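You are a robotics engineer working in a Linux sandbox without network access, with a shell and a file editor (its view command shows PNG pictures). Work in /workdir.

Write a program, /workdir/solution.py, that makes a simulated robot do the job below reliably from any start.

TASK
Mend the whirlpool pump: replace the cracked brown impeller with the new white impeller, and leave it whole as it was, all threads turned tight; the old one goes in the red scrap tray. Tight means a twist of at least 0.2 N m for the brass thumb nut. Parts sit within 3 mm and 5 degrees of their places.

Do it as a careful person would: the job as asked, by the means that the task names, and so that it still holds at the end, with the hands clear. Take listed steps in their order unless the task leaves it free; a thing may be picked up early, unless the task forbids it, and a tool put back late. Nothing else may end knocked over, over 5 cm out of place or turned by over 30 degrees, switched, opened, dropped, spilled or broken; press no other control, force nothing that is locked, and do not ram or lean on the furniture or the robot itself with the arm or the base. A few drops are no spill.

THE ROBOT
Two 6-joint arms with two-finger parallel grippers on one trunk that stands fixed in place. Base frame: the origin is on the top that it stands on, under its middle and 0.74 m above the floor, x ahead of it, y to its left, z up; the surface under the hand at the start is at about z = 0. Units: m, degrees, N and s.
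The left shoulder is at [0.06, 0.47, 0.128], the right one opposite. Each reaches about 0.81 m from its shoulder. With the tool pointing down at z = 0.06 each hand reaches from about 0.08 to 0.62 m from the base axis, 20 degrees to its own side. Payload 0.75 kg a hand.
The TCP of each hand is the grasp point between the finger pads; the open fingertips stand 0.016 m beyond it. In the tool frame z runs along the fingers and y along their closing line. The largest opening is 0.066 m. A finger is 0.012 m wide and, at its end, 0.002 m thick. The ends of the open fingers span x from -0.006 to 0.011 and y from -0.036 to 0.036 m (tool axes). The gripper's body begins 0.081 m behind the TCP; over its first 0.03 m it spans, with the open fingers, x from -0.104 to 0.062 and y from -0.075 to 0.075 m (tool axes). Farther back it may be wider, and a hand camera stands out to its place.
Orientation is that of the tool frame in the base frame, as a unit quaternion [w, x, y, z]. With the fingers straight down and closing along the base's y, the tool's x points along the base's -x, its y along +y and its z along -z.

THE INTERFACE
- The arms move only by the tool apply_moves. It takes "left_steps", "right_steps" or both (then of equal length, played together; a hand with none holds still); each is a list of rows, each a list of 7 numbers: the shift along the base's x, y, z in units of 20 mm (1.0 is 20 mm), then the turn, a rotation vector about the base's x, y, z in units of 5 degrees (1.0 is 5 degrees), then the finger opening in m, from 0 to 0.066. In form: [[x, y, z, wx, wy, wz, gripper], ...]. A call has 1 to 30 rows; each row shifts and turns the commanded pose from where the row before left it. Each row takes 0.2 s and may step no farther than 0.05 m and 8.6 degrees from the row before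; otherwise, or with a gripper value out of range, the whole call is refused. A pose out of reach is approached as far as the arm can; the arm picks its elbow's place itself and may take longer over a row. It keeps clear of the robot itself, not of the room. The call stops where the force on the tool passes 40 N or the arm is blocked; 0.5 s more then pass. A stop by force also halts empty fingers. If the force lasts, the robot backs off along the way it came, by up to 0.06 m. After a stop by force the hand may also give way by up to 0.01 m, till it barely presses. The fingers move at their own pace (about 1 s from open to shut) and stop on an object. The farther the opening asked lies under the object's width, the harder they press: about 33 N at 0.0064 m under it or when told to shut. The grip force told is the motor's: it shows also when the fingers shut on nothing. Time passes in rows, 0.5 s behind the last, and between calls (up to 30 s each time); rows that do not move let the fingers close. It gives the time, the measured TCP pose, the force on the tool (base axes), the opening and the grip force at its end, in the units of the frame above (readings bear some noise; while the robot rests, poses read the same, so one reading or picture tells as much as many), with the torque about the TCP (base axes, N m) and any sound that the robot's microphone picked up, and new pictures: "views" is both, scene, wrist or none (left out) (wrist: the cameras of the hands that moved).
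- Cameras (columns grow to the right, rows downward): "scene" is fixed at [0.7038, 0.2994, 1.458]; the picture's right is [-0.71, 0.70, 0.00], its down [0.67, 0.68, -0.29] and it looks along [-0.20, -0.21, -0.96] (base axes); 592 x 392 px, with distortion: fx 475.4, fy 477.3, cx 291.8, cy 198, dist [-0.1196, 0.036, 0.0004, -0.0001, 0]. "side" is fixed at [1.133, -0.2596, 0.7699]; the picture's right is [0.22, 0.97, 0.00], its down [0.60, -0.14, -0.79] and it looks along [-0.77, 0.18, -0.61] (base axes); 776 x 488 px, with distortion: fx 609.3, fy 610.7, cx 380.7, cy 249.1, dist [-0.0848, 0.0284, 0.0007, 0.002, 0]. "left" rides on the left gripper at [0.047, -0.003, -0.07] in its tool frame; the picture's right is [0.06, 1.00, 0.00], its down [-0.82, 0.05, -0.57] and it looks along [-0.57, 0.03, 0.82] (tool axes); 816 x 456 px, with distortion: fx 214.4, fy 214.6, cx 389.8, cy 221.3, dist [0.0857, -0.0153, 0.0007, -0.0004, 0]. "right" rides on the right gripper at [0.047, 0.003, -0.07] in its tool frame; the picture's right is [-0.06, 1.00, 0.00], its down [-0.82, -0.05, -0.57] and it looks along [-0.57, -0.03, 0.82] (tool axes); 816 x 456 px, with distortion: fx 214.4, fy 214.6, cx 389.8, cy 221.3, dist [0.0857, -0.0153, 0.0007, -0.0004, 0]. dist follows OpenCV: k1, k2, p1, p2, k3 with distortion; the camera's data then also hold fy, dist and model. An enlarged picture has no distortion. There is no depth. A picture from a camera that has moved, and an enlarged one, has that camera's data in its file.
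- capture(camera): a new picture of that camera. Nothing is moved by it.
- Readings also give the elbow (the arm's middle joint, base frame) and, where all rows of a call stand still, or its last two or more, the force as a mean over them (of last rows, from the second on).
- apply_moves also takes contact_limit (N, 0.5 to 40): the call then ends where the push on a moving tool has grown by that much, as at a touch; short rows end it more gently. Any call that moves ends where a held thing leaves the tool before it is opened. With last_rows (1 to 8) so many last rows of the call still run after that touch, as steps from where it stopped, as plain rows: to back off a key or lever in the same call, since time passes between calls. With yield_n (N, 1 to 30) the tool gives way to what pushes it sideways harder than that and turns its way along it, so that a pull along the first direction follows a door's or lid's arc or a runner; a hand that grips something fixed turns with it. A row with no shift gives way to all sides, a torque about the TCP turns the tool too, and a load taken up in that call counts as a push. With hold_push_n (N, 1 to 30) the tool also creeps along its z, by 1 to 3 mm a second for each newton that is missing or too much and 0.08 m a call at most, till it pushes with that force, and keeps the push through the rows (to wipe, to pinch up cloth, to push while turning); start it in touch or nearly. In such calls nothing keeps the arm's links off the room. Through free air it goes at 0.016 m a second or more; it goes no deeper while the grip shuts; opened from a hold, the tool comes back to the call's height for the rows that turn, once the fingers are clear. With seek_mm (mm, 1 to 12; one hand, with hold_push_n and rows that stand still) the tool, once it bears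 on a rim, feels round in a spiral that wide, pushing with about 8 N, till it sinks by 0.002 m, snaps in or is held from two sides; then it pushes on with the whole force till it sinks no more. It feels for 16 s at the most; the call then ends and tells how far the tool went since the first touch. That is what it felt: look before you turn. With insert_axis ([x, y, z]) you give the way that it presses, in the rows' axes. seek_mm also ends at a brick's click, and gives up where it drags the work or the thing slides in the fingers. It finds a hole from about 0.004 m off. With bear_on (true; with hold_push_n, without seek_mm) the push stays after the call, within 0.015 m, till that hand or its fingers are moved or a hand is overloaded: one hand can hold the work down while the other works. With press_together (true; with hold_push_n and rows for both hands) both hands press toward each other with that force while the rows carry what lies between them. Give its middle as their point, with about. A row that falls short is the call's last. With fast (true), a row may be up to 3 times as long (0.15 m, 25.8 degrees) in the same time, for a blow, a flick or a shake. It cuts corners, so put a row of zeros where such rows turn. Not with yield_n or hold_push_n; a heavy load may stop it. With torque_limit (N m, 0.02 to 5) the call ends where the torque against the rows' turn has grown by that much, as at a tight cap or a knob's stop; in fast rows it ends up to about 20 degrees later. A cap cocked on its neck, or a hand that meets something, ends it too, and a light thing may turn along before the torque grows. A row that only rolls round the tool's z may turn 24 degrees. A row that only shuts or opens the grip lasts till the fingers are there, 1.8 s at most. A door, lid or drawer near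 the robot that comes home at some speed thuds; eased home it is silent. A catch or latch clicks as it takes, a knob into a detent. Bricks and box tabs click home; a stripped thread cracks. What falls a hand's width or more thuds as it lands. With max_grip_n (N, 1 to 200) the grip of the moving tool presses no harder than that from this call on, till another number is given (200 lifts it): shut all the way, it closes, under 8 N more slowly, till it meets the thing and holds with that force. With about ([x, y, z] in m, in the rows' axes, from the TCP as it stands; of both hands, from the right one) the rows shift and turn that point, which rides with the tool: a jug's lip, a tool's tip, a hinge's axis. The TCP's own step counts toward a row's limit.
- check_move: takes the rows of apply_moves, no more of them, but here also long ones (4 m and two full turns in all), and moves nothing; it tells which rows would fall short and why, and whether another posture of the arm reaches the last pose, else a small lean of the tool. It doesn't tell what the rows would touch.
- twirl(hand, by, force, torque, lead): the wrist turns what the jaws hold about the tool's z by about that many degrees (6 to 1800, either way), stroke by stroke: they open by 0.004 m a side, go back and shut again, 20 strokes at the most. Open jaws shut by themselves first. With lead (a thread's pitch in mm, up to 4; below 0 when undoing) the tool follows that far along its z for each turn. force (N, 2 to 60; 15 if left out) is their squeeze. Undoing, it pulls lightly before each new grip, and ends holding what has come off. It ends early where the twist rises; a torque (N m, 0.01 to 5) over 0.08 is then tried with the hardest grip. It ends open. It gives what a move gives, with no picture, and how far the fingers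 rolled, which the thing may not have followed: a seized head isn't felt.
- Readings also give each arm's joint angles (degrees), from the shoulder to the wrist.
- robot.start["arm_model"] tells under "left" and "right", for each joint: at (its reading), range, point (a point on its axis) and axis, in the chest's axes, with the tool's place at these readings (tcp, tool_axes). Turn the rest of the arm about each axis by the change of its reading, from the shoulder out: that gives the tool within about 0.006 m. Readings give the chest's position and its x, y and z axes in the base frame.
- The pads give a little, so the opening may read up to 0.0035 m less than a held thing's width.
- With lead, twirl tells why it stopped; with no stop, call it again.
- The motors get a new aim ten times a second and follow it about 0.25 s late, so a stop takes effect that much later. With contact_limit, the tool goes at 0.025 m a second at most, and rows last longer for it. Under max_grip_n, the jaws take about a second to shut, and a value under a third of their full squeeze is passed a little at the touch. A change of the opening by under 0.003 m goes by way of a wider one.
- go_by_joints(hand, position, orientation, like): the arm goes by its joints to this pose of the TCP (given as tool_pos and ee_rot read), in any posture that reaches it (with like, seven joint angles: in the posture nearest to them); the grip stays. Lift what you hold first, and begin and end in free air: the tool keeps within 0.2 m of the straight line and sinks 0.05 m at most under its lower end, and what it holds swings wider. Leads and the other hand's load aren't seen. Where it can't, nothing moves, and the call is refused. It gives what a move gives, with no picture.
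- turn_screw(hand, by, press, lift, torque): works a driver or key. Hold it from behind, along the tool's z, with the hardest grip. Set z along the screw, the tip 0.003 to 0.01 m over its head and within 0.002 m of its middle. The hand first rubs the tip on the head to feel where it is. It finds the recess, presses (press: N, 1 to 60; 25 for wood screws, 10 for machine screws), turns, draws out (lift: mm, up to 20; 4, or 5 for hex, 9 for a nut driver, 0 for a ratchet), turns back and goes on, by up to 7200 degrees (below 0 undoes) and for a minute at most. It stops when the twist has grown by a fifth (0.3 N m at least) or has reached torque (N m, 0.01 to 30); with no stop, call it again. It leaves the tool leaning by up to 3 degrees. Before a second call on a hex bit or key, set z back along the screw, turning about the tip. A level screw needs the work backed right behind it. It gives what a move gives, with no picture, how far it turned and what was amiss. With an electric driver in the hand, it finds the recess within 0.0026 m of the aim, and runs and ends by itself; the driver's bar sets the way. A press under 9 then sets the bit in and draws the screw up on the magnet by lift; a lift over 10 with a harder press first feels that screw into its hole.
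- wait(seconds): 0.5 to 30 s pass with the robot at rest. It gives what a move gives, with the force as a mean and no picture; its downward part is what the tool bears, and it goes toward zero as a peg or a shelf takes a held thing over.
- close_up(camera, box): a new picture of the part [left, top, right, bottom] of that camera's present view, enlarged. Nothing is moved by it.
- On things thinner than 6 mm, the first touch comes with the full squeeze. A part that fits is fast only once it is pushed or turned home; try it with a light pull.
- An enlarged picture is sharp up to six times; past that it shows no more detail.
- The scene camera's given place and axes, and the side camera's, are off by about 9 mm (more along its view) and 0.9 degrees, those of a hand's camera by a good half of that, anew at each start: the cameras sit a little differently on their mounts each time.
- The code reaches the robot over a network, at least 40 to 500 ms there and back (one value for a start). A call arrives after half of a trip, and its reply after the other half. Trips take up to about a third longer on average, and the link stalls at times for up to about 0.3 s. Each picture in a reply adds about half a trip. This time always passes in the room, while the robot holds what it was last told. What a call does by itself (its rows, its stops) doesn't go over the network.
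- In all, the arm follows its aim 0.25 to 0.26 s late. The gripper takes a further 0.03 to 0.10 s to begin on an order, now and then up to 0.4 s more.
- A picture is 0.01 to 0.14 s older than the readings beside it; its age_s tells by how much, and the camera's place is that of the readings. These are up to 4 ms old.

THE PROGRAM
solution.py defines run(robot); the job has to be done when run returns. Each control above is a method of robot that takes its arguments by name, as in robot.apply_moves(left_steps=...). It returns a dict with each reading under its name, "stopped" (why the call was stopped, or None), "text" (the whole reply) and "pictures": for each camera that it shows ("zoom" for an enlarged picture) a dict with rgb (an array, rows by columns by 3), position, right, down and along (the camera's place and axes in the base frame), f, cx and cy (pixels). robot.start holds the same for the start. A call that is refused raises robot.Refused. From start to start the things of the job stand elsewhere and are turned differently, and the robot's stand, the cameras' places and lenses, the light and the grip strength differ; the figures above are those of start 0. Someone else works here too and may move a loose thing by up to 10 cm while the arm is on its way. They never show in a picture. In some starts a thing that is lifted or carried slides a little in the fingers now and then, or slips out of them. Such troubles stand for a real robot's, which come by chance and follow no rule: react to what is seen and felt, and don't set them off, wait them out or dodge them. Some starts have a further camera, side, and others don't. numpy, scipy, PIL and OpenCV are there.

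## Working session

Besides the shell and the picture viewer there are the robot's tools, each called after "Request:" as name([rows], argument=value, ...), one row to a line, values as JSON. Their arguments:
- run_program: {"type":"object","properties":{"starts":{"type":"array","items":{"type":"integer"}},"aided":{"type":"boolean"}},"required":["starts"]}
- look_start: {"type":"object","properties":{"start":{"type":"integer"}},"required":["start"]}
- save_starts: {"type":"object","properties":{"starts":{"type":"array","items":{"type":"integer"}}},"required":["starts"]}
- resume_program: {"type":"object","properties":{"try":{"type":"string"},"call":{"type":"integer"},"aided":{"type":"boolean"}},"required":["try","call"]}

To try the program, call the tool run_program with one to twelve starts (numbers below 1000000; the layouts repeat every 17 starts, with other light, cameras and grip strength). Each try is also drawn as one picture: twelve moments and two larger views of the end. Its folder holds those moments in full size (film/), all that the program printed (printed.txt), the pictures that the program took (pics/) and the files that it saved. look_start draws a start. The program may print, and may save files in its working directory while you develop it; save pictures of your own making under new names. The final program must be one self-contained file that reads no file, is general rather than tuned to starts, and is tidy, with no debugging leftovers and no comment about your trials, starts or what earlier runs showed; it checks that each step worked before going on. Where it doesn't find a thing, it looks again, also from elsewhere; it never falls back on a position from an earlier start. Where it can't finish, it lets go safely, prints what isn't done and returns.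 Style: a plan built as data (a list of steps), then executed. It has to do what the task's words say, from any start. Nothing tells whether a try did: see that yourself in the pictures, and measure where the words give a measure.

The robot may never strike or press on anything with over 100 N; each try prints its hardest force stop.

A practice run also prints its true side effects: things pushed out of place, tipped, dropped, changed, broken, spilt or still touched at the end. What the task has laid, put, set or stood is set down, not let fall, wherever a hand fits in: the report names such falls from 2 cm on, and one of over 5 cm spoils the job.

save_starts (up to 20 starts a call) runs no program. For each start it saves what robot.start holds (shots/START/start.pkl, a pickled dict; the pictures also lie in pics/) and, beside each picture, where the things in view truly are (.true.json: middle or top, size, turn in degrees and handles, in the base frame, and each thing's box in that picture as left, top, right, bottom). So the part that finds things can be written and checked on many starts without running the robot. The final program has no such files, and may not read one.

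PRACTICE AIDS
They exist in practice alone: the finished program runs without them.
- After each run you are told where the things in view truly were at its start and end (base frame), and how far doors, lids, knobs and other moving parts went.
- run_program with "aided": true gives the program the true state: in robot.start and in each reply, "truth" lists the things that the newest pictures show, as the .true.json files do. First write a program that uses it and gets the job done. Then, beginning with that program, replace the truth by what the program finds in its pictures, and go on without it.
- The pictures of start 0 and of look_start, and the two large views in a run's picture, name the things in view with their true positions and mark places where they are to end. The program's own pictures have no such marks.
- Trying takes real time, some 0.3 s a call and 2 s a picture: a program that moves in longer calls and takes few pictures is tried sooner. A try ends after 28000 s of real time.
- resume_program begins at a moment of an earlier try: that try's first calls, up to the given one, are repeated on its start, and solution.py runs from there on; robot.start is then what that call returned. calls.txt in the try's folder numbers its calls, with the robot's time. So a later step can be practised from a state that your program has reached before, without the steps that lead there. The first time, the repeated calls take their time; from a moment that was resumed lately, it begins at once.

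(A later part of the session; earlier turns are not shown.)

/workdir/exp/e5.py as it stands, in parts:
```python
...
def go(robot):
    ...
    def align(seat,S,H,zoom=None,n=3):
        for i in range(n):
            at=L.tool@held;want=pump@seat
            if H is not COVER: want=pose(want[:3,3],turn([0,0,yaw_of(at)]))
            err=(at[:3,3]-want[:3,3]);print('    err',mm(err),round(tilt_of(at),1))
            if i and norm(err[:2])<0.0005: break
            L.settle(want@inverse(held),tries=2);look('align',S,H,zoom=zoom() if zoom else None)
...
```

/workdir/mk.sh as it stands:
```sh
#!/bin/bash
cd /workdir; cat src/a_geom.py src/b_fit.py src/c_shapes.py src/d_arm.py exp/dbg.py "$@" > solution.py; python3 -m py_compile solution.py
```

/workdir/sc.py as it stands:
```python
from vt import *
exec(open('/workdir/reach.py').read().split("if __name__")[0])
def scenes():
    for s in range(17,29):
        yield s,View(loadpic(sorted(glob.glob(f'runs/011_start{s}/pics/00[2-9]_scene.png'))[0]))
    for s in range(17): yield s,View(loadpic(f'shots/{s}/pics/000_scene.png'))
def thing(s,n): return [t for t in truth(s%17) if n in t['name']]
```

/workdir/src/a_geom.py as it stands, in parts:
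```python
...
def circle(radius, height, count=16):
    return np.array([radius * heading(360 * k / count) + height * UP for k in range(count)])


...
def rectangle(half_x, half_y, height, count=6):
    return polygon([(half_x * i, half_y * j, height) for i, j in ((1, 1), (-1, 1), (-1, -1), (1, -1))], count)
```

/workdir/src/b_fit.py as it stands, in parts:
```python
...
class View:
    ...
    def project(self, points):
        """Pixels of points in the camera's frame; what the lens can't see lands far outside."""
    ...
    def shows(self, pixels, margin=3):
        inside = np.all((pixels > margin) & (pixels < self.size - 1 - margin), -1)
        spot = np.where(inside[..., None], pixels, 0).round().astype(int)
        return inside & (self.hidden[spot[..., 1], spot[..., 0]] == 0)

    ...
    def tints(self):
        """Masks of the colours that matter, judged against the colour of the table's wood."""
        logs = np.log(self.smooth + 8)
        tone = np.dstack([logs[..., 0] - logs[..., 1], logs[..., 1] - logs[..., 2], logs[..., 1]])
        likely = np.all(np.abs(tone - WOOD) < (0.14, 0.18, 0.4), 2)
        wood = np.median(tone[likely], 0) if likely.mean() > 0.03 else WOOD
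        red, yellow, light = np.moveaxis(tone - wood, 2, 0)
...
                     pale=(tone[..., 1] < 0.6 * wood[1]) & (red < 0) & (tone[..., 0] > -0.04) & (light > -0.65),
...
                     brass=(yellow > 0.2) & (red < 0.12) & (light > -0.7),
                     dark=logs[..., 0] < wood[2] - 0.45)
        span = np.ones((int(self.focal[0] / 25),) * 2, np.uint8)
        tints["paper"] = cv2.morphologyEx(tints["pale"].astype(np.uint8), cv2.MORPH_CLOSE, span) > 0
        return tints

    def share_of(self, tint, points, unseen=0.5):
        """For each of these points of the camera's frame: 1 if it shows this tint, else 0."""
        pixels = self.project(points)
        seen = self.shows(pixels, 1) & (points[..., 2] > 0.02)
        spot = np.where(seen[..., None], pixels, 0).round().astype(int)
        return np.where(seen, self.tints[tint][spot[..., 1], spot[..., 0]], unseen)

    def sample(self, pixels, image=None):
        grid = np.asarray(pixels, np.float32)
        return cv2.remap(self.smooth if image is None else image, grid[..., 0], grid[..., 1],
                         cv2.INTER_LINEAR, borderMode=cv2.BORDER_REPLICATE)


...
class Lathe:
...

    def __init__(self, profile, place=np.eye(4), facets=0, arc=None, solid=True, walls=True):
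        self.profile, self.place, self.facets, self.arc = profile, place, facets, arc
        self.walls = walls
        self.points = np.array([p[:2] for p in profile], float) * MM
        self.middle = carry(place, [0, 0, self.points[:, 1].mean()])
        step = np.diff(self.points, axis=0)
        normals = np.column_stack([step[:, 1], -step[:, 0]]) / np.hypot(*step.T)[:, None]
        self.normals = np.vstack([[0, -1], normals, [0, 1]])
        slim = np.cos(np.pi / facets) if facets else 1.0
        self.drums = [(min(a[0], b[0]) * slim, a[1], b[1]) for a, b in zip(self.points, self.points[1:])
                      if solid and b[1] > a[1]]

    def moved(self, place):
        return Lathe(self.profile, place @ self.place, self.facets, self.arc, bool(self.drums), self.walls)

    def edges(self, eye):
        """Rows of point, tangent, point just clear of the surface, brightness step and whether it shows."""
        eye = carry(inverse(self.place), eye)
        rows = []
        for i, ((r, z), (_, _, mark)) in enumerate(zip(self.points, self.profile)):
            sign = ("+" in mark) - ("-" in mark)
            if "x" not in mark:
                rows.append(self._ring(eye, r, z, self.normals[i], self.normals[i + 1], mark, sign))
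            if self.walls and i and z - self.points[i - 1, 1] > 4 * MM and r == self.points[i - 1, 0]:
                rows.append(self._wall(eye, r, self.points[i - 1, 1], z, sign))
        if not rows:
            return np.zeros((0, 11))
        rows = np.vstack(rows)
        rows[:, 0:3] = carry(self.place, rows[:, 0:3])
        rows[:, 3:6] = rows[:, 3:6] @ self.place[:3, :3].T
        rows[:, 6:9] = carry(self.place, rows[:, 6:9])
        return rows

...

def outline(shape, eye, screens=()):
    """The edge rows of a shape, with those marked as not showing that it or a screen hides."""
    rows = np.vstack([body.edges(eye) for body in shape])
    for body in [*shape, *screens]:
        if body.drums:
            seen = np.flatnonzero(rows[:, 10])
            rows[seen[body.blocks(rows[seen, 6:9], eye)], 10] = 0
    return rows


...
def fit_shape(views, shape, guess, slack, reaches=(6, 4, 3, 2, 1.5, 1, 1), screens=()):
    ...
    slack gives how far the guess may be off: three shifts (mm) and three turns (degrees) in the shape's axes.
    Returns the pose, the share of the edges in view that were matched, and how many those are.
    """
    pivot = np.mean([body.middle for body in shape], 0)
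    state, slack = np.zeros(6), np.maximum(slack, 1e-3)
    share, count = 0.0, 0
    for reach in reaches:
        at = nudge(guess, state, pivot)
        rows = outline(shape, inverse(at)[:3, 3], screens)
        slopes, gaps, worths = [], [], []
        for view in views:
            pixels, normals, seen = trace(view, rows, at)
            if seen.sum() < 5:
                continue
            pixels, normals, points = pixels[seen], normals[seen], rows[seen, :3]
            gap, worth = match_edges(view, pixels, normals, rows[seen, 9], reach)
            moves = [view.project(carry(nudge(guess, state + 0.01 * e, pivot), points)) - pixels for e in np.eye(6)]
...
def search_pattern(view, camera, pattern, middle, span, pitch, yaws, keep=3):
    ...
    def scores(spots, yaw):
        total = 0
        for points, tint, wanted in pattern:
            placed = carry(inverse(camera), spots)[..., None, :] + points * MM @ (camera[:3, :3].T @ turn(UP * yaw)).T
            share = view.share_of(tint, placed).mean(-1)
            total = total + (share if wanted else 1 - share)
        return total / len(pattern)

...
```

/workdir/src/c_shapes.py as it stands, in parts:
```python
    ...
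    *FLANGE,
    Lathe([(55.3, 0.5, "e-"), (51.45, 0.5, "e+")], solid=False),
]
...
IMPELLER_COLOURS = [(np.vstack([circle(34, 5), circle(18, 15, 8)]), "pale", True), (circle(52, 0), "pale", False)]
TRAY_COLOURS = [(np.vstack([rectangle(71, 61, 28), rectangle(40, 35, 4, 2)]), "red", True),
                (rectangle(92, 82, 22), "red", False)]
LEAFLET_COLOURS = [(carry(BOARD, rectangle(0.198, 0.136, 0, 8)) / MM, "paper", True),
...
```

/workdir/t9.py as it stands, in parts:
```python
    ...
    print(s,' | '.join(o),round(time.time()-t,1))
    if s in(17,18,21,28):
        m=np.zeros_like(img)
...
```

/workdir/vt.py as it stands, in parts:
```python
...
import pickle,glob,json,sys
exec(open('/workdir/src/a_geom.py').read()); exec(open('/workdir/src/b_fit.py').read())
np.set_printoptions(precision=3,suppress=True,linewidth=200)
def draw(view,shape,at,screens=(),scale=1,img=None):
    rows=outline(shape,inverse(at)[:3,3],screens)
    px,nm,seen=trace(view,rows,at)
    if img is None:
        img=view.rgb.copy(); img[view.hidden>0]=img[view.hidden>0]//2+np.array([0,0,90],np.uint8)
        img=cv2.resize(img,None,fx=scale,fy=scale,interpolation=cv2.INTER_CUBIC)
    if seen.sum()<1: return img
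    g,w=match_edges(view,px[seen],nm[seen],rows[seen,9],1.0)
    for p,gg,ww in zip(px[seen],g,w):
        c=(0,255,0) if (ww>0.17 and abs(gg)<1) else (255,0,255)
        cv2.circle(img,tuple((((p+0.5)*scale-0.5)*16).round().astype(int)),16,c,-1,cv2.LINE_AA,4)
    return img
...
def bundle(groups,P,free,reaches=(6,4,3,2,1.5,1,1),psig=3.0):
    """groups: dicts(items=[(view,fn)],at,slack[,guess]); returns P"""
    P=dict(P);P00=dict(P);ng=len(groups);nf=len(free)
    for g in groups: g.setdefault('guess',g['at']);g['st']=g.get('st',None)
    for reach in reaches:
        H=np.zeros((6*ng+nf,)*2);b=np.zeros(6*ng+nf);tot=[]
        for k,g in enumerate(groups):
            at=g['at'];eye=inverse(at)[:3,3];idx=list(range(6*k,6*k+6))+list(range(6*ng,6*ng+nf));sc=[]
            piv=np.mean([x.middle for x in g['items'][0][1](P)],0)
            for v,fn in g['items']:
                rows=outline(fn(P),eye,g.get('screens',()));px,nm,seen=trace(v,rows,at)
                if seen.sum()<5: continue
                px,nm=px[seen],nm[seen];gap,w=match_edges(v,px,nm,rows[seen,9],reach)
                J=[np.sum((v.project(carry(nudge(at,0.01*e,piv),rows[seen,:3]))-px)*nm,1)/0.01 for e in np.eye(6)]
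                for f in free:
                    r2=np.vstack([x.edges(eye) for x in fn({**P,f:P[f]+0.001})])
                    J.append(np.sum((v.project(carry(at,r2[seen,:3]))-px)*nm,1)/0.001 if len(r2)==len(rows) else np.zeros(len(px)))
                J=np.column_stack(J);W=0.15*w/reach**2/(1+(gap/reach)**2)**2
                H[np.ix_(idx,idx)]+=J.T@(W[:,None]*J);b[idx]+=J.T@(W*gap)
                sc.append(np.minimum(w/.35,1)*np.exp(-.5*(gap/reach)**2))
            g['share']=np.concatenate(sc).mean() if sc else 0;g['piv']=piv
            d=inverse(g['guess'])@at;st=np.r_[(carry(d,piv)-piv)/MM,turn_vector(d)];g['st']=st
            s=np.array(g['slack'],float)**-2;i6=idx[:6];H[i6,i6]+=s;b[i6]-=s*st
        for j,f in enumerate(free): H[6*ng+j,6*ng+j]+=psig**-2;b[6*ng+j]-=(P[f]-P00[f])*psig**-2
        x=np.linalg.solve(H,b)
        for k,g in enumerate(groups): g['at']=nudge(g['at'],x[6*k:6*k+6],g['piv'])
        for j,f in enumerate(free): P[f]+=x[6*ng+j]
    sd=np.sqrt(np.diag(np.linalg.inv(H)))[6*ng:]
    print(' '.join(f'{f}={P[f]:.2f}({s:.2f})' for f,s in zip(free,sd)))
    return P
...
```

```bash
cd /workdir && export OMP_NUM_THREADS=1 && mkdir -p bak && cp -r src bak/src1 && python3 - <<'E'
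s=open('src/b_fit.py').read()
def rep(a,b,n=1):
    global s
    assert a in s,a
    s=s.replace(a,b) if n==0 else s.replace(a,b,n)
rep('''        return tints

''','''        rough = cv2.morphologyEx(logs[..., 0], cv2.MORPH_GRADIENT, np.ones((5, 5), np.uint8))
        tints["plain red"] = tints["red"] & (rough < 0.08)
        return tints

''')
a=s.index("    def share_of(");b=s.index("    def sample(")
s=s[:a]+'''    def read_off(self, mask, points):
        """For points of the camera's frame: which are seen and lie in the mask, and which are seen at all."""
        pixels = self.project(points)
        seen = self.shows(pixels, 1) & (points[..., 2] > 0.02)
        spot = np.where(seen[..., None], pixels, 0).round().astype(int)
        return seen & mask[spot[..., 1], spot[..., 0]], seen

    def hide(self, points):
        """Masks what lies behind the hull of these points of the camera's frame."""
        hull = [cv2.convexHull(np.clip(self.project(points), -20000, 20000).astype(np.int32))]
        cv2.fillPoly(self.hidden, hull, 1)
        cv2.polylines(self.hidden, hull, True, 1, int(3 + 0.02 * self.focal[0]))
        self.maps = {}

'''+s[b:]
rep('''    def sample(self, pixels, image=None):
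        grid = np.asarray(pixels, np.float32)
        return cv2.remap(self.smooth if image is None else image, grid[..., 0], grid[..., 1],
                         cv2.INTER_LINEAR, borderMode=cv2.BORDER_REPLICATE)''','''    def sample(self, pixels):
        spots = np.asarray(pixels, np.float32)
        return cv2.remap(self.smooth, spots[..., 0], spots[..., 1], cv2.INTER_LINEAR, borderMode=cv2.BORDER_REPLICATE)''')
rep('''            share = view.share_of(tint, placed).mean(-1)
''','''            hits, seen = view.read_off(view.tints[tint], placed)
            share = (hits.sum(-1) + 0.05 * len(points)) / (seen.sum(-1) + 0.1 * len(points))
''')
rep("def outline(shape, eye, screens=()):","def outline(shape, eye):")
rep("that it or a screen hides","that it hides itself")
rep("for body in [*shape, *screens]:","for body in shape:")
rep(", screens=()","",0);rep(", screens)",")",0)
rep(", solid=True, walls=True):","):");rep("        self.walls = walls\n","");rep("if solid and b[1] > a[1]]","if b[1] > a[1]]")
rep(", self.arc, bool(self.drums), self.walls)",", self.arc)");rep("if self.walls and i and","if i and")
open('src/b_fit.py','w').write(s)
s=open('src/c_shapes.py').read()
rep('''TRAY_COLOURS = [(np.vstack([rectangle(71, 61, 28), rectangle(40, 35, 4, 2)]), "red", True),
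                (rectangle(92, 82, 22), "red", False)]''','''TRAY_COLOURS = [(rectangle(71, 61, 28), "red", True), (rectangle(92, 82, 22), "red", False),
                (np.vstack([rectangle(42, 34, 4, 4), circle(20, 4, 8)]), "plain red", True)]''')
rep(", solid=False","")
open('src/c_shapes.py','w').write(s)
s=open('vt.py').read();s=s.replace(",screens)",")").replace(",g.get('screens',()))",")");open('vt.py','w').write(s)
s=open('t9.py').read();s=s[:s.index("    if s in(17")];open('t9.py','w').write(s)
E
python3 t9.py | cut -c1-150
```

```text
17 mot 0.86/0.70 [-2  7] | whi 0.95/0.77 [-2 -1] | red 0.88/0.62 [11 -6] -90 | lea 0.95/0.68 [-10  -7] 1 1.2
18 mot 0.86/0.68 [ 1 -4] | whi 0.95/0.79 [-1 -2] | red 0.93/0.71 [ 2 -4] -1 | lea 0.94/0.80 [ -3 -13] -0 1.2
19 mot 0.87/0.72 [ -8 -17] | whi 0.95/0.74 [-2  7] | red 0.95/0.63 [-3  4] 1 | lea 0.90/0.68 [0 0] 2 1.1
20 mot 0.87/0.73 [ -5 -10] | whi 0.95/0.82 [4 9] | red 0.89/0.63 [9 2] 89 | lea 0.88/0.68 [0 4] 2 1.1
21 mot 0.84/0.73 [-15  -9] | whi 0.95/0.80 [2 0] | red 0.94/0.63 [-5  1] -0 | lea 0.90/0.83 [12 -8] -2 1.1
22 mot 0.87/0.70 [3 7] | whi 0.95/0.81 [-1  1] | red 0.95/0.63 [ 5 -4] -1 | lea 0.94/0.68 [-4 -1] 0 1.1
23 mot 0.81/0.69 [-32 -29] | whi 0.95/0.76 [5 2] | red 0.89/0.63 [32 29] | lea 0.87/0.68 [-8  0] 1 1.2
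24 mot 0.90/0.71 [ 16 -12] | whi 0.95/0.78 [ 2 -6] | red 0.95/0.62 [ 5 -5] -1 | lea 0.95/0.68 [ -9 -14] 0 1.1
25 mot 0.87/0.77 [ -2 -21] | whi 0.95/0.79 [2 2] | red 0.95/0.62 [0 4] 1 | lea 0.91/0.75 [-1 -7] 0 1.3
26 mot 0.88/0.70 [-1 -4] | whi 0.95/0.78 [-3 -2] | red 0.95/0.63 [1 4] | lea 0.93/0.73 [-9 -5] -2 1.1
27 mot 0.87/0.72 [-5 -7] | whi 0.95/0.77 [ 1 -8] | red 0.95/0.63 [9 2] -1 | lea 0.87/0.68 [-16  -8] 1 1.2
28 mot 0.84/0.72 [-11  -6] | whi 0.95/0.77 [-1  3] | red 0.95/0.62 [1 0] 0 | lea 0.93/0.77 [-1 -5] 4 1.2
0 mot 0.84/0.72 [ 6 -4] | whi 0.95/0.79 [ 4 -8] | red 0.73/0.63 [14  4] 2 | lea 0.95/0.68 [ -6 -18] -1 1.1
1 mot 0.90/0.69 [ 38 -16] | whi 0.95/0.74 [-4 -2] | red 0.65/0.63 [-450 -371] 76 | lea 0.93/0.80 [-14  -6] -0 1.2
2 mot 0.83/0.80 [-12 -13] | whi 0.95/0.81 [8 3] | red 0.90/0.63 [ 6 13] 6 | lea 0.95/0.78 [-1 -1] -1 1.2
3 mot 0.81/0.73 [-7  7] | whi 0.95/0.80 [-12  -3] | red 0.63/0.63 [-319 -707] -33 | lea 0.93/0.73 [-15  -5] -2 1.2
4 mot 0.86/0.67 [-10  15] | whi 0.95/0.79 [ 1 11] | red 0.95/0.62 [5 0] 1 | lea 0.71/0.68 [ -90 -156] -47 1.3
5 mot 0.84/0.68 [  2 -16] | whi 0.95/0.84 [4 4] | red 0.95/0.59 [ 8 -5] -2 | lea 0.90/0.84 [-5  2] 3 1.2
6 mot 0.74/0.70 [22 25] | whi 0.95/0.81 [-13   1] | red 0.94/0.62 [-22 -25] | lea 0.94/0.68 [-17   5] -2 1.2
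7 mot 0.78/0.72 [-661  509] | whi 0.83/0.80 [383 -39] | red 0.79/0.63 [ 672 -514] 1 | lea 0.86/0.77 [-87 539] -84 1.2
8 mot 0.86/0.70 [10  1] | whi 0.95/0.87 [-6  3] | red 0.82/0.62 [9 2] -2 | lea 0.88/0.75 [-10   1] 0 1.2
9 mot 0.87/0.75 [ -7 -13] | whi 0.95/0.79 [-3 -6] | red 0.95/0.63 [ 7 13] | lea 0.91/0.77 [-11  -3] -2 1.1
10 mot 0.83/0.66 [-5  8] | whi 0.95/0.83 [ 1 -3] | red 0.75/0.62 [-4 -8] 4 | lea 0.88/0.82 [  3 -12] 1 1.2
11 mot 0.84/0.68 [14 16] | whi 0.95/0.76 [ 4 -1] | red 0.62/0.62 [775 145] -84 | lea 0.94/0.68 [-7 -5] -0 1.0
12 mot 0.83/0.71 [ 13 -16] | whi 0.95/0.84 [0 0] | red 0.95/0.62 [-5  1] -3 | lea 0.82/0.81 [ 164 -296] -171 1.0
13 mot 0.87/0.70 [-1 16] | whi 0.95/0.81 [-8 -1] | red 0.95/0.62 [-3 -1] 0 | lea 0.84/0.83 [-592  502] 166 1.1
14 mot 0.81/0.72 [20  9] | whi 0.95/0.80 [1 1] | red 0.95/0.63 [ 2 -1] -0 | lea 0.88/0.81 [-4 -1] -1 1.0
15 mot 0.84/0.74 [-1  2] | whi 0.95/0.79 [0 5] | red 0.94/0.62 [ 1 10] 3 | lea 0.84/0.68 [ 4 15] -1 1.0
16 mot 0.87/0.69 [1 9] | whi 0.95/0.81 [ 4 -8] | red 0.93/0.63 [20 -6] 3 | lea 0.88/0.74 [-6 -2] 0 1.1
```

```bash
cd /workdir && ls && cat mk.sh && wc -l src/*.py exp/*.py && cat src/a_geom.py src/b_fit.py
```

```text
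__pycache__
bak
exp
g0.pkl
lay.py
mk.sh
mont.py
pics
reach.py
runs
sc.py
shots
solution.py
src
start0
t1.py
t10.py
t2.py
t3.py
t4.py
t5.py
t6.py
t7.py
t8.py
t9.py
vt.py
#!/bin/bash
cd /workdir; cat src/a_geom.py src/b_fit.py src/c_shapes.py src/d_arm.py exp/dbg.py "$@" > solution.py; python3 -m py_compile solution.py
   90 src/a_geom.py
  353 src/b_fit.py
   55 src/c_shapes.py
  191 src/d_arm.py
   37 exp/dbg.py
   73 exp/e1.py
   18 exp/e2.py
   58 exp/e3.py
   84 exp/e4.py
   83 exp/e5.py
   27 exp/kin.py
   58 exp/lib0.py
 1127 total
from functools import cached_property

import cv2
import numpy as np
from scipy.spatial.transform import Rotation

MM = 0.001
UP = np.array([0.0, 0.0, 1.0])


# ---------------------------------------------------------------- poses

def pose(position=(0, 0, 0), rotation=None):
    """A 4 x 4 pose from a position and a 3 x 3 rotation."""
    matrix = np.eye(4)
    matrix[:3, 3] = position
    if rotation is not None:
        matrix[:3, :3] = rotation
    return matrix


def turn(vector):
    """The rotation matrix of a rotation vector given in degrees."""
    return cv2.Rodrigues(np.radians(np.asarray(vector, float)))[0]


def turn_vector(rotation):
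    return Rotation.from_matrix(rotation[:3, :3]).as_rotvec(degrees=True)


def upright(position, yaw=0.0):
    return pose(position, turn([0, 0, yaw]))


def inverse(matrix):
    return pose(-matrix[:3, :3].T @ matrix[:3, 3], matrix[:3, :3].T)


def carry(matrix, points):
    return np.asarray(points) @ matrix[:3, :3].T + matrix[:3, 3]


def yaw_of(matrix):
    return np.degrees(np.arctan2(matrix[1, 0] - matrix[0, 1], matrix[0, 0] + matrix[1, 1]))


def tilt_of(matrix):
    return np.degrees(np.arccos(np.clip(matrix[2, 2], -1, 1)))


def heading(angle):
    return np.array([np.cos(np.radians(angle)), np.sin(np.radians(angle)), 0.0])


def bearing(vector):
    return np.degrees(np.arctan2(vector[1], vector[0]))


def wrap(angle):
    return (angle + 180) % 360 - 180


def norm(vector):
    return float(np.linalg.norm(vector))


def unit(vectors):
    return vectors / (np.linalg.norm(vectors, axis=-1, keepdims=True) + 1e-12)


def grid(middle, span, pitch):
    """A level square of points round a middle."""
    ticks = np.arange(-np.ceil(span / pitch), np.ceil(span / pitch) + 1) * pitch
    return middle + np.stack(np.meshgrid(ticks, ticks, [0.0]), -1)[:, :, 0]


def circle(radius, height, count=16):
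    return np.array([radius * heading(360 * k / count) + height * UP for k in range(count)])


def polygon(corners, count):
    """So many points on each side of a closed polygon."""
    corners = np.array(corners, float)
    return np.vstack([np.linspace(a, b, count, endpoint=False) for a, b in zip(corners, np.roll(corners, -1, 0))])


def rectangle(half_x, half_y, height, count=6):
    return polygon([(half_x * i, half_y * j, height) for i, j in ((1, 1), (-1, 1), (-1, -1), (1, -1))], count)


# ---------------------------------------------------------------- pictures

WOOD = np.array([0.19, 0.34, 5.25])


class View:
    """One picture with its lens and the pose that the robot tells for its camera."""

    def __init__(self, picture):
        self.rgb = np.asarray(picture["rgb"])
        self.size = np.array(self.rgb.shape[1::-1])
        self.focal = np.array([picture["f"], picture.get("fy", picture["f"])], float)
        self.centre = np.array([picture["cx"], picture["cy"]], float)
        self.dist = np.asarray(picture.get("dist", np.zeros(5)), float)
        u, _, vt = np.linalg.svd(np.column_stack([picture[k] for k in ("right", "down", "along")]))
        self.pose = pose(picture["position"], u @ vt)
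        self.smooth = cv2.GaussianBlur(self.rgb.astype(np.float32), (0, 0), 0.8)
        self.hidden = np.zeros(self.rgb.shape[:2], np.uint8)
        self.maps = {}

    def project(self, points):
        """Pixels of points in the camera's frame; what the lens can't see lands far outside."""
        points = np.asarray(points, float)
        xy = points[..., :2] / np.maximum(points[..., 2:], 1e-3)
        x, y = xy[..., 0], xy[..., 1]
        k1, k2, p1, p2, k3 = self.dist
        r2 = np.minimum(x * x + y * y, 4.5)
        gain = 1 + r2 * (k1 + r2 * (k2 + r2 * k3))
        bent = np.stack([x * gain + 2 * p1 * x * y + p2 * (r2 + 2 * x * x),
                         y * gain + p1 * (r2 + 2 * y * y) + 2 * p2 * x * y], -1)
        return bent * self.focal + self.centre

    def rays(self, pixels):
        """Directions of pixels in the camera's frame, at unit depth."""
        pixels = np.asarray(pixels, float)
        rays = np.concatenate([(pixels - self.centre) / self.focal, np.ones(pixels.shape[:-1] + (1,))], -1)
        for _ in range(12):
            rays[..., :2] -= 0.8 * (self.project(rays) - pixels) / self.focal
        return rays

    def shows(self, pixels, margin=3):
        inside = np.all((pixels > margin) & (pixels < self.size - 1 - margin), -1)
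        spot = np.where(inside[..., None], pixels, 0).round().astype(int)
        return inside & (self.hidden[spot[..., 1], spot[..., 0]] == 0)

    def edge_maps(self, blur):
        """For 16 directions of brightening, then 16 of either sign: how near such an edge runs, from 0 to 1."""
        if blur not in self.maps:
            dx, dy = (cv2.Sobel(self.smooth, cv2.CV_32F, i, 1 - i, scale=0.125) for i in (1, 0))
            channel = np.argmax(dx * dx + dy * dy, 2)[..., None]
            sign = np.sign(np.take_along_axis(dx, channel, 2)[..., 0] * dx.sum(2)
                           + np.take_along_axis(dy, channel, 2)[..., 0] * dy.sum(2))
            dx, dy = (np.take_along_axis(d, channel, 2)[..., 0] * sign for d in (dx, dy))
            strength = np.hypot(dx, dy) / (0.6 + self.smooth.mean(2) / 250) * (self.hidden == 0)
            worth, angle = strength ** 2 / (strength ** 2 + 64), np.arctan2(dy, dx)
            disc = cv2.getStructuringElement(cv2.MORPH_ELLIPSE, (2 * blur + 1,) * 2)
            maps = [worth * np.maximum(np.cos(angle - k * np.pi / 8), 0) ** 12 for k in range(16)]
            maps = [cv2.GaussianBlur(cv2.dilate(m.astype(np.float32), disc), (0, 0), 0.6 * blur) for m in maps]
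            self.maps[blur] = np.array(maps + [np.maximum(maps[k], maps[k - 8]) for k in range(16)])
        return self.maps[blur]

    @cached_property
    def tints(self):
        """Masks of the colours that matter, judged against the colour of the table's wood."""
        logs = np.log(self.smooth + 8)
        tone = np.dstack([logs[..., 0] - logs[..., 1], logs[..., 1] - logs[..., 2], logs[..., 1]])
        likely = np.all(np.abs(tone - WOOD) < (0.14, 0.18, 0.4), 2)
        wood = np.median(tone[likely], 0) if likely.mean() > 0.03 else WOOD
        red, yellow, light = np.moveaxis(tone - wood, 2, 0)
        tints = dict(wood=(np.abs(red) < 0.14) & (yellow > -0.15) & (yellow < 0.22) & (light > -0.5),
                     pale=(tone[..., 1] < 0.6 * wood[1]) & (red < 0) & (tone[..., 0] > -0.04) & (light > -0.65),
                     red=(red > 0.27) & (logs[..., 0] > wood[2] - 1.0),
                     brass=(yellow > 0.2) & (red < 0.12) & (light > -0.7),
                     dark=logs[..., 0] < wood[2] - 0.45)
        span = np.ones((int(self.focal[0] / 25),) * 2, np.uint8)
        tints["paper"] = cv2.morphologyEx(tints["pale"].astype(np.uint8), cv2.MORPH_CLOSE, span) > 0
        rough = cv2.morphologyEx(logs[..., 0], cv2.MORPH_GRADIENT, np.ones((5, 5), np.uint8))
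        tints["plain red"] = tints["red"] & (rough < 0.08)
        return tints

    def read_off(self, mask, points):
        """For points of the camera's frame: which are seen and lie in the mask, and which are seen at all."""
        pixels = self.project(points)
        seen = self.shows(pixels, 1) & (points[..., 2] > 0.02)
        spot = np.where(seen[..., None], pixels, 0).round().astype(int)
        return seen & mask[spot[..., 1], spot[..., 0]], seen

    def hide(self, points):
        """Masks what lies behind the hull of these points of the camera's frame."""
        hull = [cv2.convexHull(np.clip(self.project(points), -20000, 20000).astype(np.int32))]
        cv2.fillPoly(self.hidden, hull, 1)
        cv2.polylines(self.hidden, hull, True, 1, int(3 + 0.02 * self.focal[0]))
        self.maps = {}

    def sample(self, pixels):
        spots = np.asarray(pixels, np.float32)
        return cv2.remap(self.smooth, spots[..., 0], spots[..., 1], cv2.INTER_LINEAR, borderMode=cv2.BORDER_REPLICATE)


# ---------------------------------------------------------------- shapes and their edges

class Lathe:
    """A turned body. Its profile lists (radius, height, mark) in mm, up the outside and in over the top.

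    Marks: "o" an edge only where it is an outline, "e" also where both of its faces show, "x" never.
    A further "+" or "-" tells that the picture gets brighter or darker away from the axis.
    """

    def __init__(self, profile, place=np.eye(4), facets=0, arc=None):
        self.profile, self.place, self.facets, self.arc = profile, place, facets, arc
        self.points = np.array([p[:2] for p in profile], float) * MM
        self.middle = carry(place, [0, 0, self.points[:, 1].mean()])
        step = np.diff(self.points, axis=0)
        normals = np.column_stack([step[:, 1], -step[:, 0]]) / np.hypot(*step.T)[:, None]
        self.normals = np.vstack([[0, -1], normals, [0, 1]])
        slim = np.cos(np.pi / facets) if facets else 1.0
        self.drums = [(min(a[0], b[0]) * slim, a[1], b[1]) for a, b in zip(self.points, self.points[1:])
                      if b[1] > a[1]]

    def moved(self, place):
        return Lathe(self.profile, place @ self.place, self.facets, self.arc)

    def edges(self, eye):
        """Rows of point, tangent, point just clear of the surface, brightness step and whether it shows."""
        eye = carry(inverse(self.place), eye)
        rows = []
        for i, ((r, z), (_, _, mark)) in enumerate(zip(self.points, self.profile)):
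            sign = ("+" in mark) - ("-" in mark)
            if "x" not in mark:
                rows.append(self._ring(eye, r, z, self.normals[i], self.normals[i + 1], mark, sign))
            if i and z - self.points[i - 1, 1] > 4 * MM and r == self.points[i - 1, 0]:
                rows.append(self._wall(eye, r, self.points[i - 1, 1], z, sign))
        if not rows:
            return np.zeros((0, 11))
        rows = np.vstack(rows)
        rows[:, 0:3] = carry(self.place, rows[:, 0:3])
        rows[:, 3:6] = rows[:, 3:6] @ self.place[:3, :3].T
        rows[:, 6:9] = carry(self.place, rows[:, 6:9])
        return rows

    def _ring(self, eye, r, z, below, above, mark, sign):
        count = 24 * int(np.clip(round(r / (8 * MM)) + 1, 1, 6))
        angle = (np.arange(count) + 0.5) * 2 * np.pi / count
        facing, radius = angle, np.full(count, r)
        if self.facets:
            pitch = 2 * np.pi / self.facets
            facing = (np.floor(angle / pitch) + 0.5) * pitch
            radius = r * np.cos(pitch / 2) / np.cos(angle - facing)
        out = np.column_stack([np.cos(facing), np.sin(facing), np.zeros(count)])
        points = np.column_stack([radius * np.cos(angle), radius * np.sin(angle), np.full(count, z)])
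        sight = eye - points
        sight /= np.linalg.norm(sight, axis=1)[:, None]
        faces = [n[0] * out + n[1] * UP for n in (below, above)]
        lit = [np.sum(face * sight, 1) for face in faces]
        shows = (np.maximum(*lit) > 0) if "e" in mark else (lit[0] * lit[1] < 0)
        if self.arc:
            shows &= np.abs(wrap(np.degrees(angle))) <= self.arc
        clear = points + 0.8 * MM * (faces[0] + faces[1])
        return np.column_stack([points, np.cross(UP, out), clear, np.full(count, sign), shows])

    @staticmethod
    def _wall(eye, r, low, high, sign):
        heights = np.linspace(low + MM, high - MM, 12)
        spread = np.degrees(np.arccos(min(1.0, r / max(norm(eye[:2]), 1e-6))))
        rows = []
        for side in (-1, 1):
            out = heading(bearing(eye) + side * spread)
            points = r * out + heights[:, None] * UP
            rows.append(np.column_stack([points, np.tile(side * UP, (12, 1)), points + 0.8 * MM * out,
                                         np.full(12, sign), np.full(12, spread > 25)]))
        return np.vstack(rows)

    def blocks(self, points, eye):
        """Which of the sight lines from the points to the eye pass through this body."""
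        back = inverse(self.place)
        start = carry(back, points)
        way = carry(back, eye) - start
        a = np.sum(way[:, :2] ** 2, 1) + 1e-12
        middle = -np.sum(way[:, :2] * start[:, :2], 1) / a
        miss = np.sum((start[:, :2] + middle[:, None] * way[:, :2]) ** 2, 1)
        rise = np.where(np.abs(way[:, 2]) < 1e-9, 1e-9, way[:, 2])
        blocked = np.zeros(len(start), bool)
        for r, low, high in self.drums:
            half = np.sqrt(np.maximum(r * r - miss, 0) / a)
            t0, t1 = (low - start[:, 2]) / rise, (high - start[:, 2]) / rise
            enter = np.maximum(np.maximum(middle - half, np.minimum(t0, t1)), 0)
            blocked |= enter < np.minimum(middle + half, np.maximum(t0, t1))
        return blocked


class Ridge:
    """A straight edge between two points (mm). With a sign of 1 it is brighter on its right hand in the picture."""

    drums = ()

    def __init__(self, start, end, count, sign=0):
        self.ends, self.count, self.sign = np.array([start, end], float) * MM, count, sign
        self.middle = self.ends.mean(0)

    def moved(self, place):
        return Ridge(*carry(place, self.ends) / MM, self.count, self.sign)

    def edges(self, eye):
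        points = np.linspace(*self.ends, self.count + 2)[1:-1]
        rest = np.ones((self.count, 1))
        return np.hstack([points, rest * unit(self.ends[1] - self.ends[0]), points, rest * self.sign, rest])


def moved(shape, place):
    return [body.moved(place) for body in shape]


def outline(shape, eye):
    """The edge rows of a shape, with those marked as not showing that it hides itself."""
    rows = np.vstack([body.edges(eye) for body in shape])
    for body in shape:
        if body.drums:
            seen = np.flatnonzero(rows[:, 10])
            rows[seen[body.blocks(rows[seen, 6:9], eye)], 10] = 0
    return rows


def trace(view, rows, at):
    """Pixels and picture normals (pointing away from the body's axis) of edge rows, and which of them show."""
    points = carry(at, rows[:, :3])
    pixels = view.project(points)
    along = view.project(points + 1e-4 * rows[:, 3:6] @ at[:3, :3].T) - pixels
    normals = np.column_stack([-along[:, 1], along[:, 0]]) / (np.hypot(*along.T)[:, None] + 1e-12)
    return pixels, normals, (rows[:, 10] > 0) & (points[:, 2] > 0.01) & view.shows(pixels)


def match_edges(view, pixels, normals, signs, reach):
    """For each model point: the offset along its normal to the likeliest picture edge, and that edge's worth."""
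    half = int(np.ceil(2.5 * reach)) + 2
    offsets = np.arange(-half, half + 1.0)
    line = pixels[:, None] + offsets[None, :, None] * normals[:, None]
    across = np.column_stack([normals[:, 1], -normals[:, 0]])[:, None]
    colours = sum(view.sample(line + k * across) for k in (-1.5, 0, 1.5)) / 3
    slope = (colours[:, 2:] - colours[:, :-2]) / 2
    strength = np.sqrt(np.mean(slope ** 2, 2)) / (0.6 + colours[:, 1:-1].mean(2) / 250)
    strength *= slope.sum(2) * signs[:, None] >= 0
    before, here, after = strength[:, :-2], strength[:, 1:-1], strength[:, 2:]
    peaks = (here >= before) & (here > after) & (here > 2.0) & view.shows(line[:, 2:-2], 1)
    place = offsets[2:-2] + 0.5 * (before - after) / np.minimum(before - 2 * here + after, -1e-6) * peaks
    worth = peaks * here / (here + 10.0)
    best = np.argmax(worth * np.exp(-0.5 * (place / reach) ** 2), 1)
    index = np.arange(len(pixels))
    return place[index, best], worth[index, best]


def nudge(at, step, pivot):
    """A pose turned (degrees) about a pivot of its own frame and shifted (mm), both in its own axes."""
    spin = turn(step[3:])
    return at @ pose(pivot - spin @ pivot + step[:3] * MM, spin)


def fit_shape(views, shape, guess, slack, reaches=(6, 4, 3, 2, 1.5, 1, 1)):
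    """The pose of a shape in the camera's frame that lays its edges on those of the views.

    slack gives how far the guess may be off: three shifts (mm) and three turns (degrees) in the shape's axes.
    Returns the pose, the share of the edges in view that were matched, and how many those are.
    """
    pivot = np.mean([body.middle for body in shape], 0)
    state, slack = np.zeros(6), np.maximum(slack, 1e-3)
    share, count = 0.0, 0
    for reach in reaches:
        at = nudge(guess, state, pivot)
        rows = outline(shape, inverse(at)[:3, 3])
        slopes, gaps, worths = [], [], []
        for view in views:
            pixels, normals, seen = trace(view, rows, at)
            if seen.sum() < 5:
                continue
            pixels, normals, points = pixels[seen], normals[seen], rows[seen, :3]
            gap, worth = match_edges(view, pixels, normals, rows[seen, 9], reach)
            moves = [view.project(carry(nudge(guess, state + 0.01 * e, pivot), points)) - pixels for e in np.eye(6)]
            slopes.append(np.column_stack([np.sum(m * normals, 1) / 0.01 for m in moves]))
            gaps.append(gap)
            worths.append(worth)
        if not gaps:
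            return at, 0.0, 0
        slopes, gaps, worths = np.vstack(slopes), np.concatenate(gaps), np.concatenate(worths)
        step = np.zeros(6)
        for _ in range(4):
            rest = gaps - slopes @ step
            weights = 0.15 * worths / reach ** 2 / (1 + (rest / (0.7 * reach)) ** 2) ** 2
            step = np.linalg.solve(slopes.T @ (weights[:, None] * slopes) + np.diag(slack ** -2.0),
                                   slopes.T @ (weights * gaps) - state / slack ** 2)
        state += step
        hits = np.minimum(worths / 0.35, 1) * np.exp(-0.5 * ((gaps - slopes @ step) / reach) ** 2)
        share, count = float(hits.mean()), len(gaps)
    return nudge(guess, state, pivot), share, count


def search_shape(view, shape, guesses, span, blur=3, keep=4):
    """The best few poses among the guesses, each shifted in its own xy plane by up to span (m)."""
    maps, found = view.edge_maps(blur), []
    for guess in guesses:
        rows = outline(shape, inverse(guess)[:3, 3])
        rows = rows[rows[:, 10] > 0]
        rows = rows[np.linspace(0, len(rows) - 1, min(len(rows), 220)).astype(int)]
        _, normals, _ = trace(view, rows, guess)
        bins = np.round(np.arctan2(normals[:, 1], normals[:, 0]) * 8 / np.pi).astype(int)
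        bins = np.where(rows[:, 9] == 0, bins % 16 + 16, (bins + 8 * (rows[:, 9] < 0)) % 16)
        points = carry(guess, rows[:, :3])
        pitch = 1.2 * blur * max(np.median(points[:, 2]), 0.05) / view.focal[0]
        shifts = grid(np.zeros(3), span, pitch)
        pixels = view.project(points + (shifts @ guess[:3, :3].T)[:, :, None])
        seen = view.shows(pixels)
        spot = np.where(seen[..., None], pixels, 0).round().astype(int)
        score = np.where(seen, maps[bins, spot[..., 1], spot[..., 0]], 0.25).mean(2).astype(np.float32)
        for j, i in np.argwhere(score >= cv2.dilate(score, np.ones((5, 5), np.uint8))):
            found.append((score[j, i], guess @ pose(shifts[j, i])))
    found.sort(key=lambda item: -item[0])
    return [at for _, at in found[:keep]]


def find_shape(view, shape, guesses, span, slack, blur=3, keep=4):
    """Searches for a shape and fits it; gives what fit_shape gives for the best match."""
    reaches = tuple(blur * k for k in (2.5, 2, 1.5, 1.2, 1)) + (2, 1.5, 1, 1)
    fits = [fit_shape([view], shape, at, slack, reaches)
            for at in search_shape(view, shape, guesses, span, blur, keep)]
    return max(fits, key=lambda fit: (fit[1] - 0.25) * np.sqrt(fit[2]))




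def search_pattern(view, camera, pattern, middle, span, pitch, yaws, keep=3):
    """The best few upright poses, with their scores, at which a pattern of colours lies round the middle.

    A pattern lists (points in mm, tint, whether they show it).
    """
    def scores(spots, yaw):
        total = 0
        for points, tint, wanted in pattern:
            placed = carry(inverse(camera), spots)[..., None, :] + points * MM @ (camera[:3, :3].T @ turn(UP * yaw)).T
            hits, seen = view.read_off(view.tints[tint], placed)
            share = (hits.sum(-1) + 0.05 * len(points)) / (seen.sum(-1) + 0.1 * len(points))
            total = total + (share if wanted else 1 - share)
        return total / len(pattern)

    found, spots = [], grid(middle, span, pitch)
    coarse = np.array([scores(spots, yaw) for yaw in yaws])
    best = coarse.max(0)
    for _ in range(keep):
        j, i = np.unravel_index(best.argmax(), best.shape)
        near = grid(spots[j, i], pitch, pitch / 4).reshape(-1, 3)
        turns = yaws[coarse[:, j, i].argmax()] + np.ptp(yaws[:2]) * np.linspace(-1, 1, 9)
        fine = np.array([scores(near, yaw) for yaw in turns])
        k, n = np.nonzero(fine >= fine.max() - 0.01)
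        found.append((fine.max(), upright(near[n].mean(0), turns[k].mean())))
        best[max(j - 4, 0):j + 5, max(i - 4, 0):i + 5] = -1
    return sorted(found, key=lambda item: -item[0])
```

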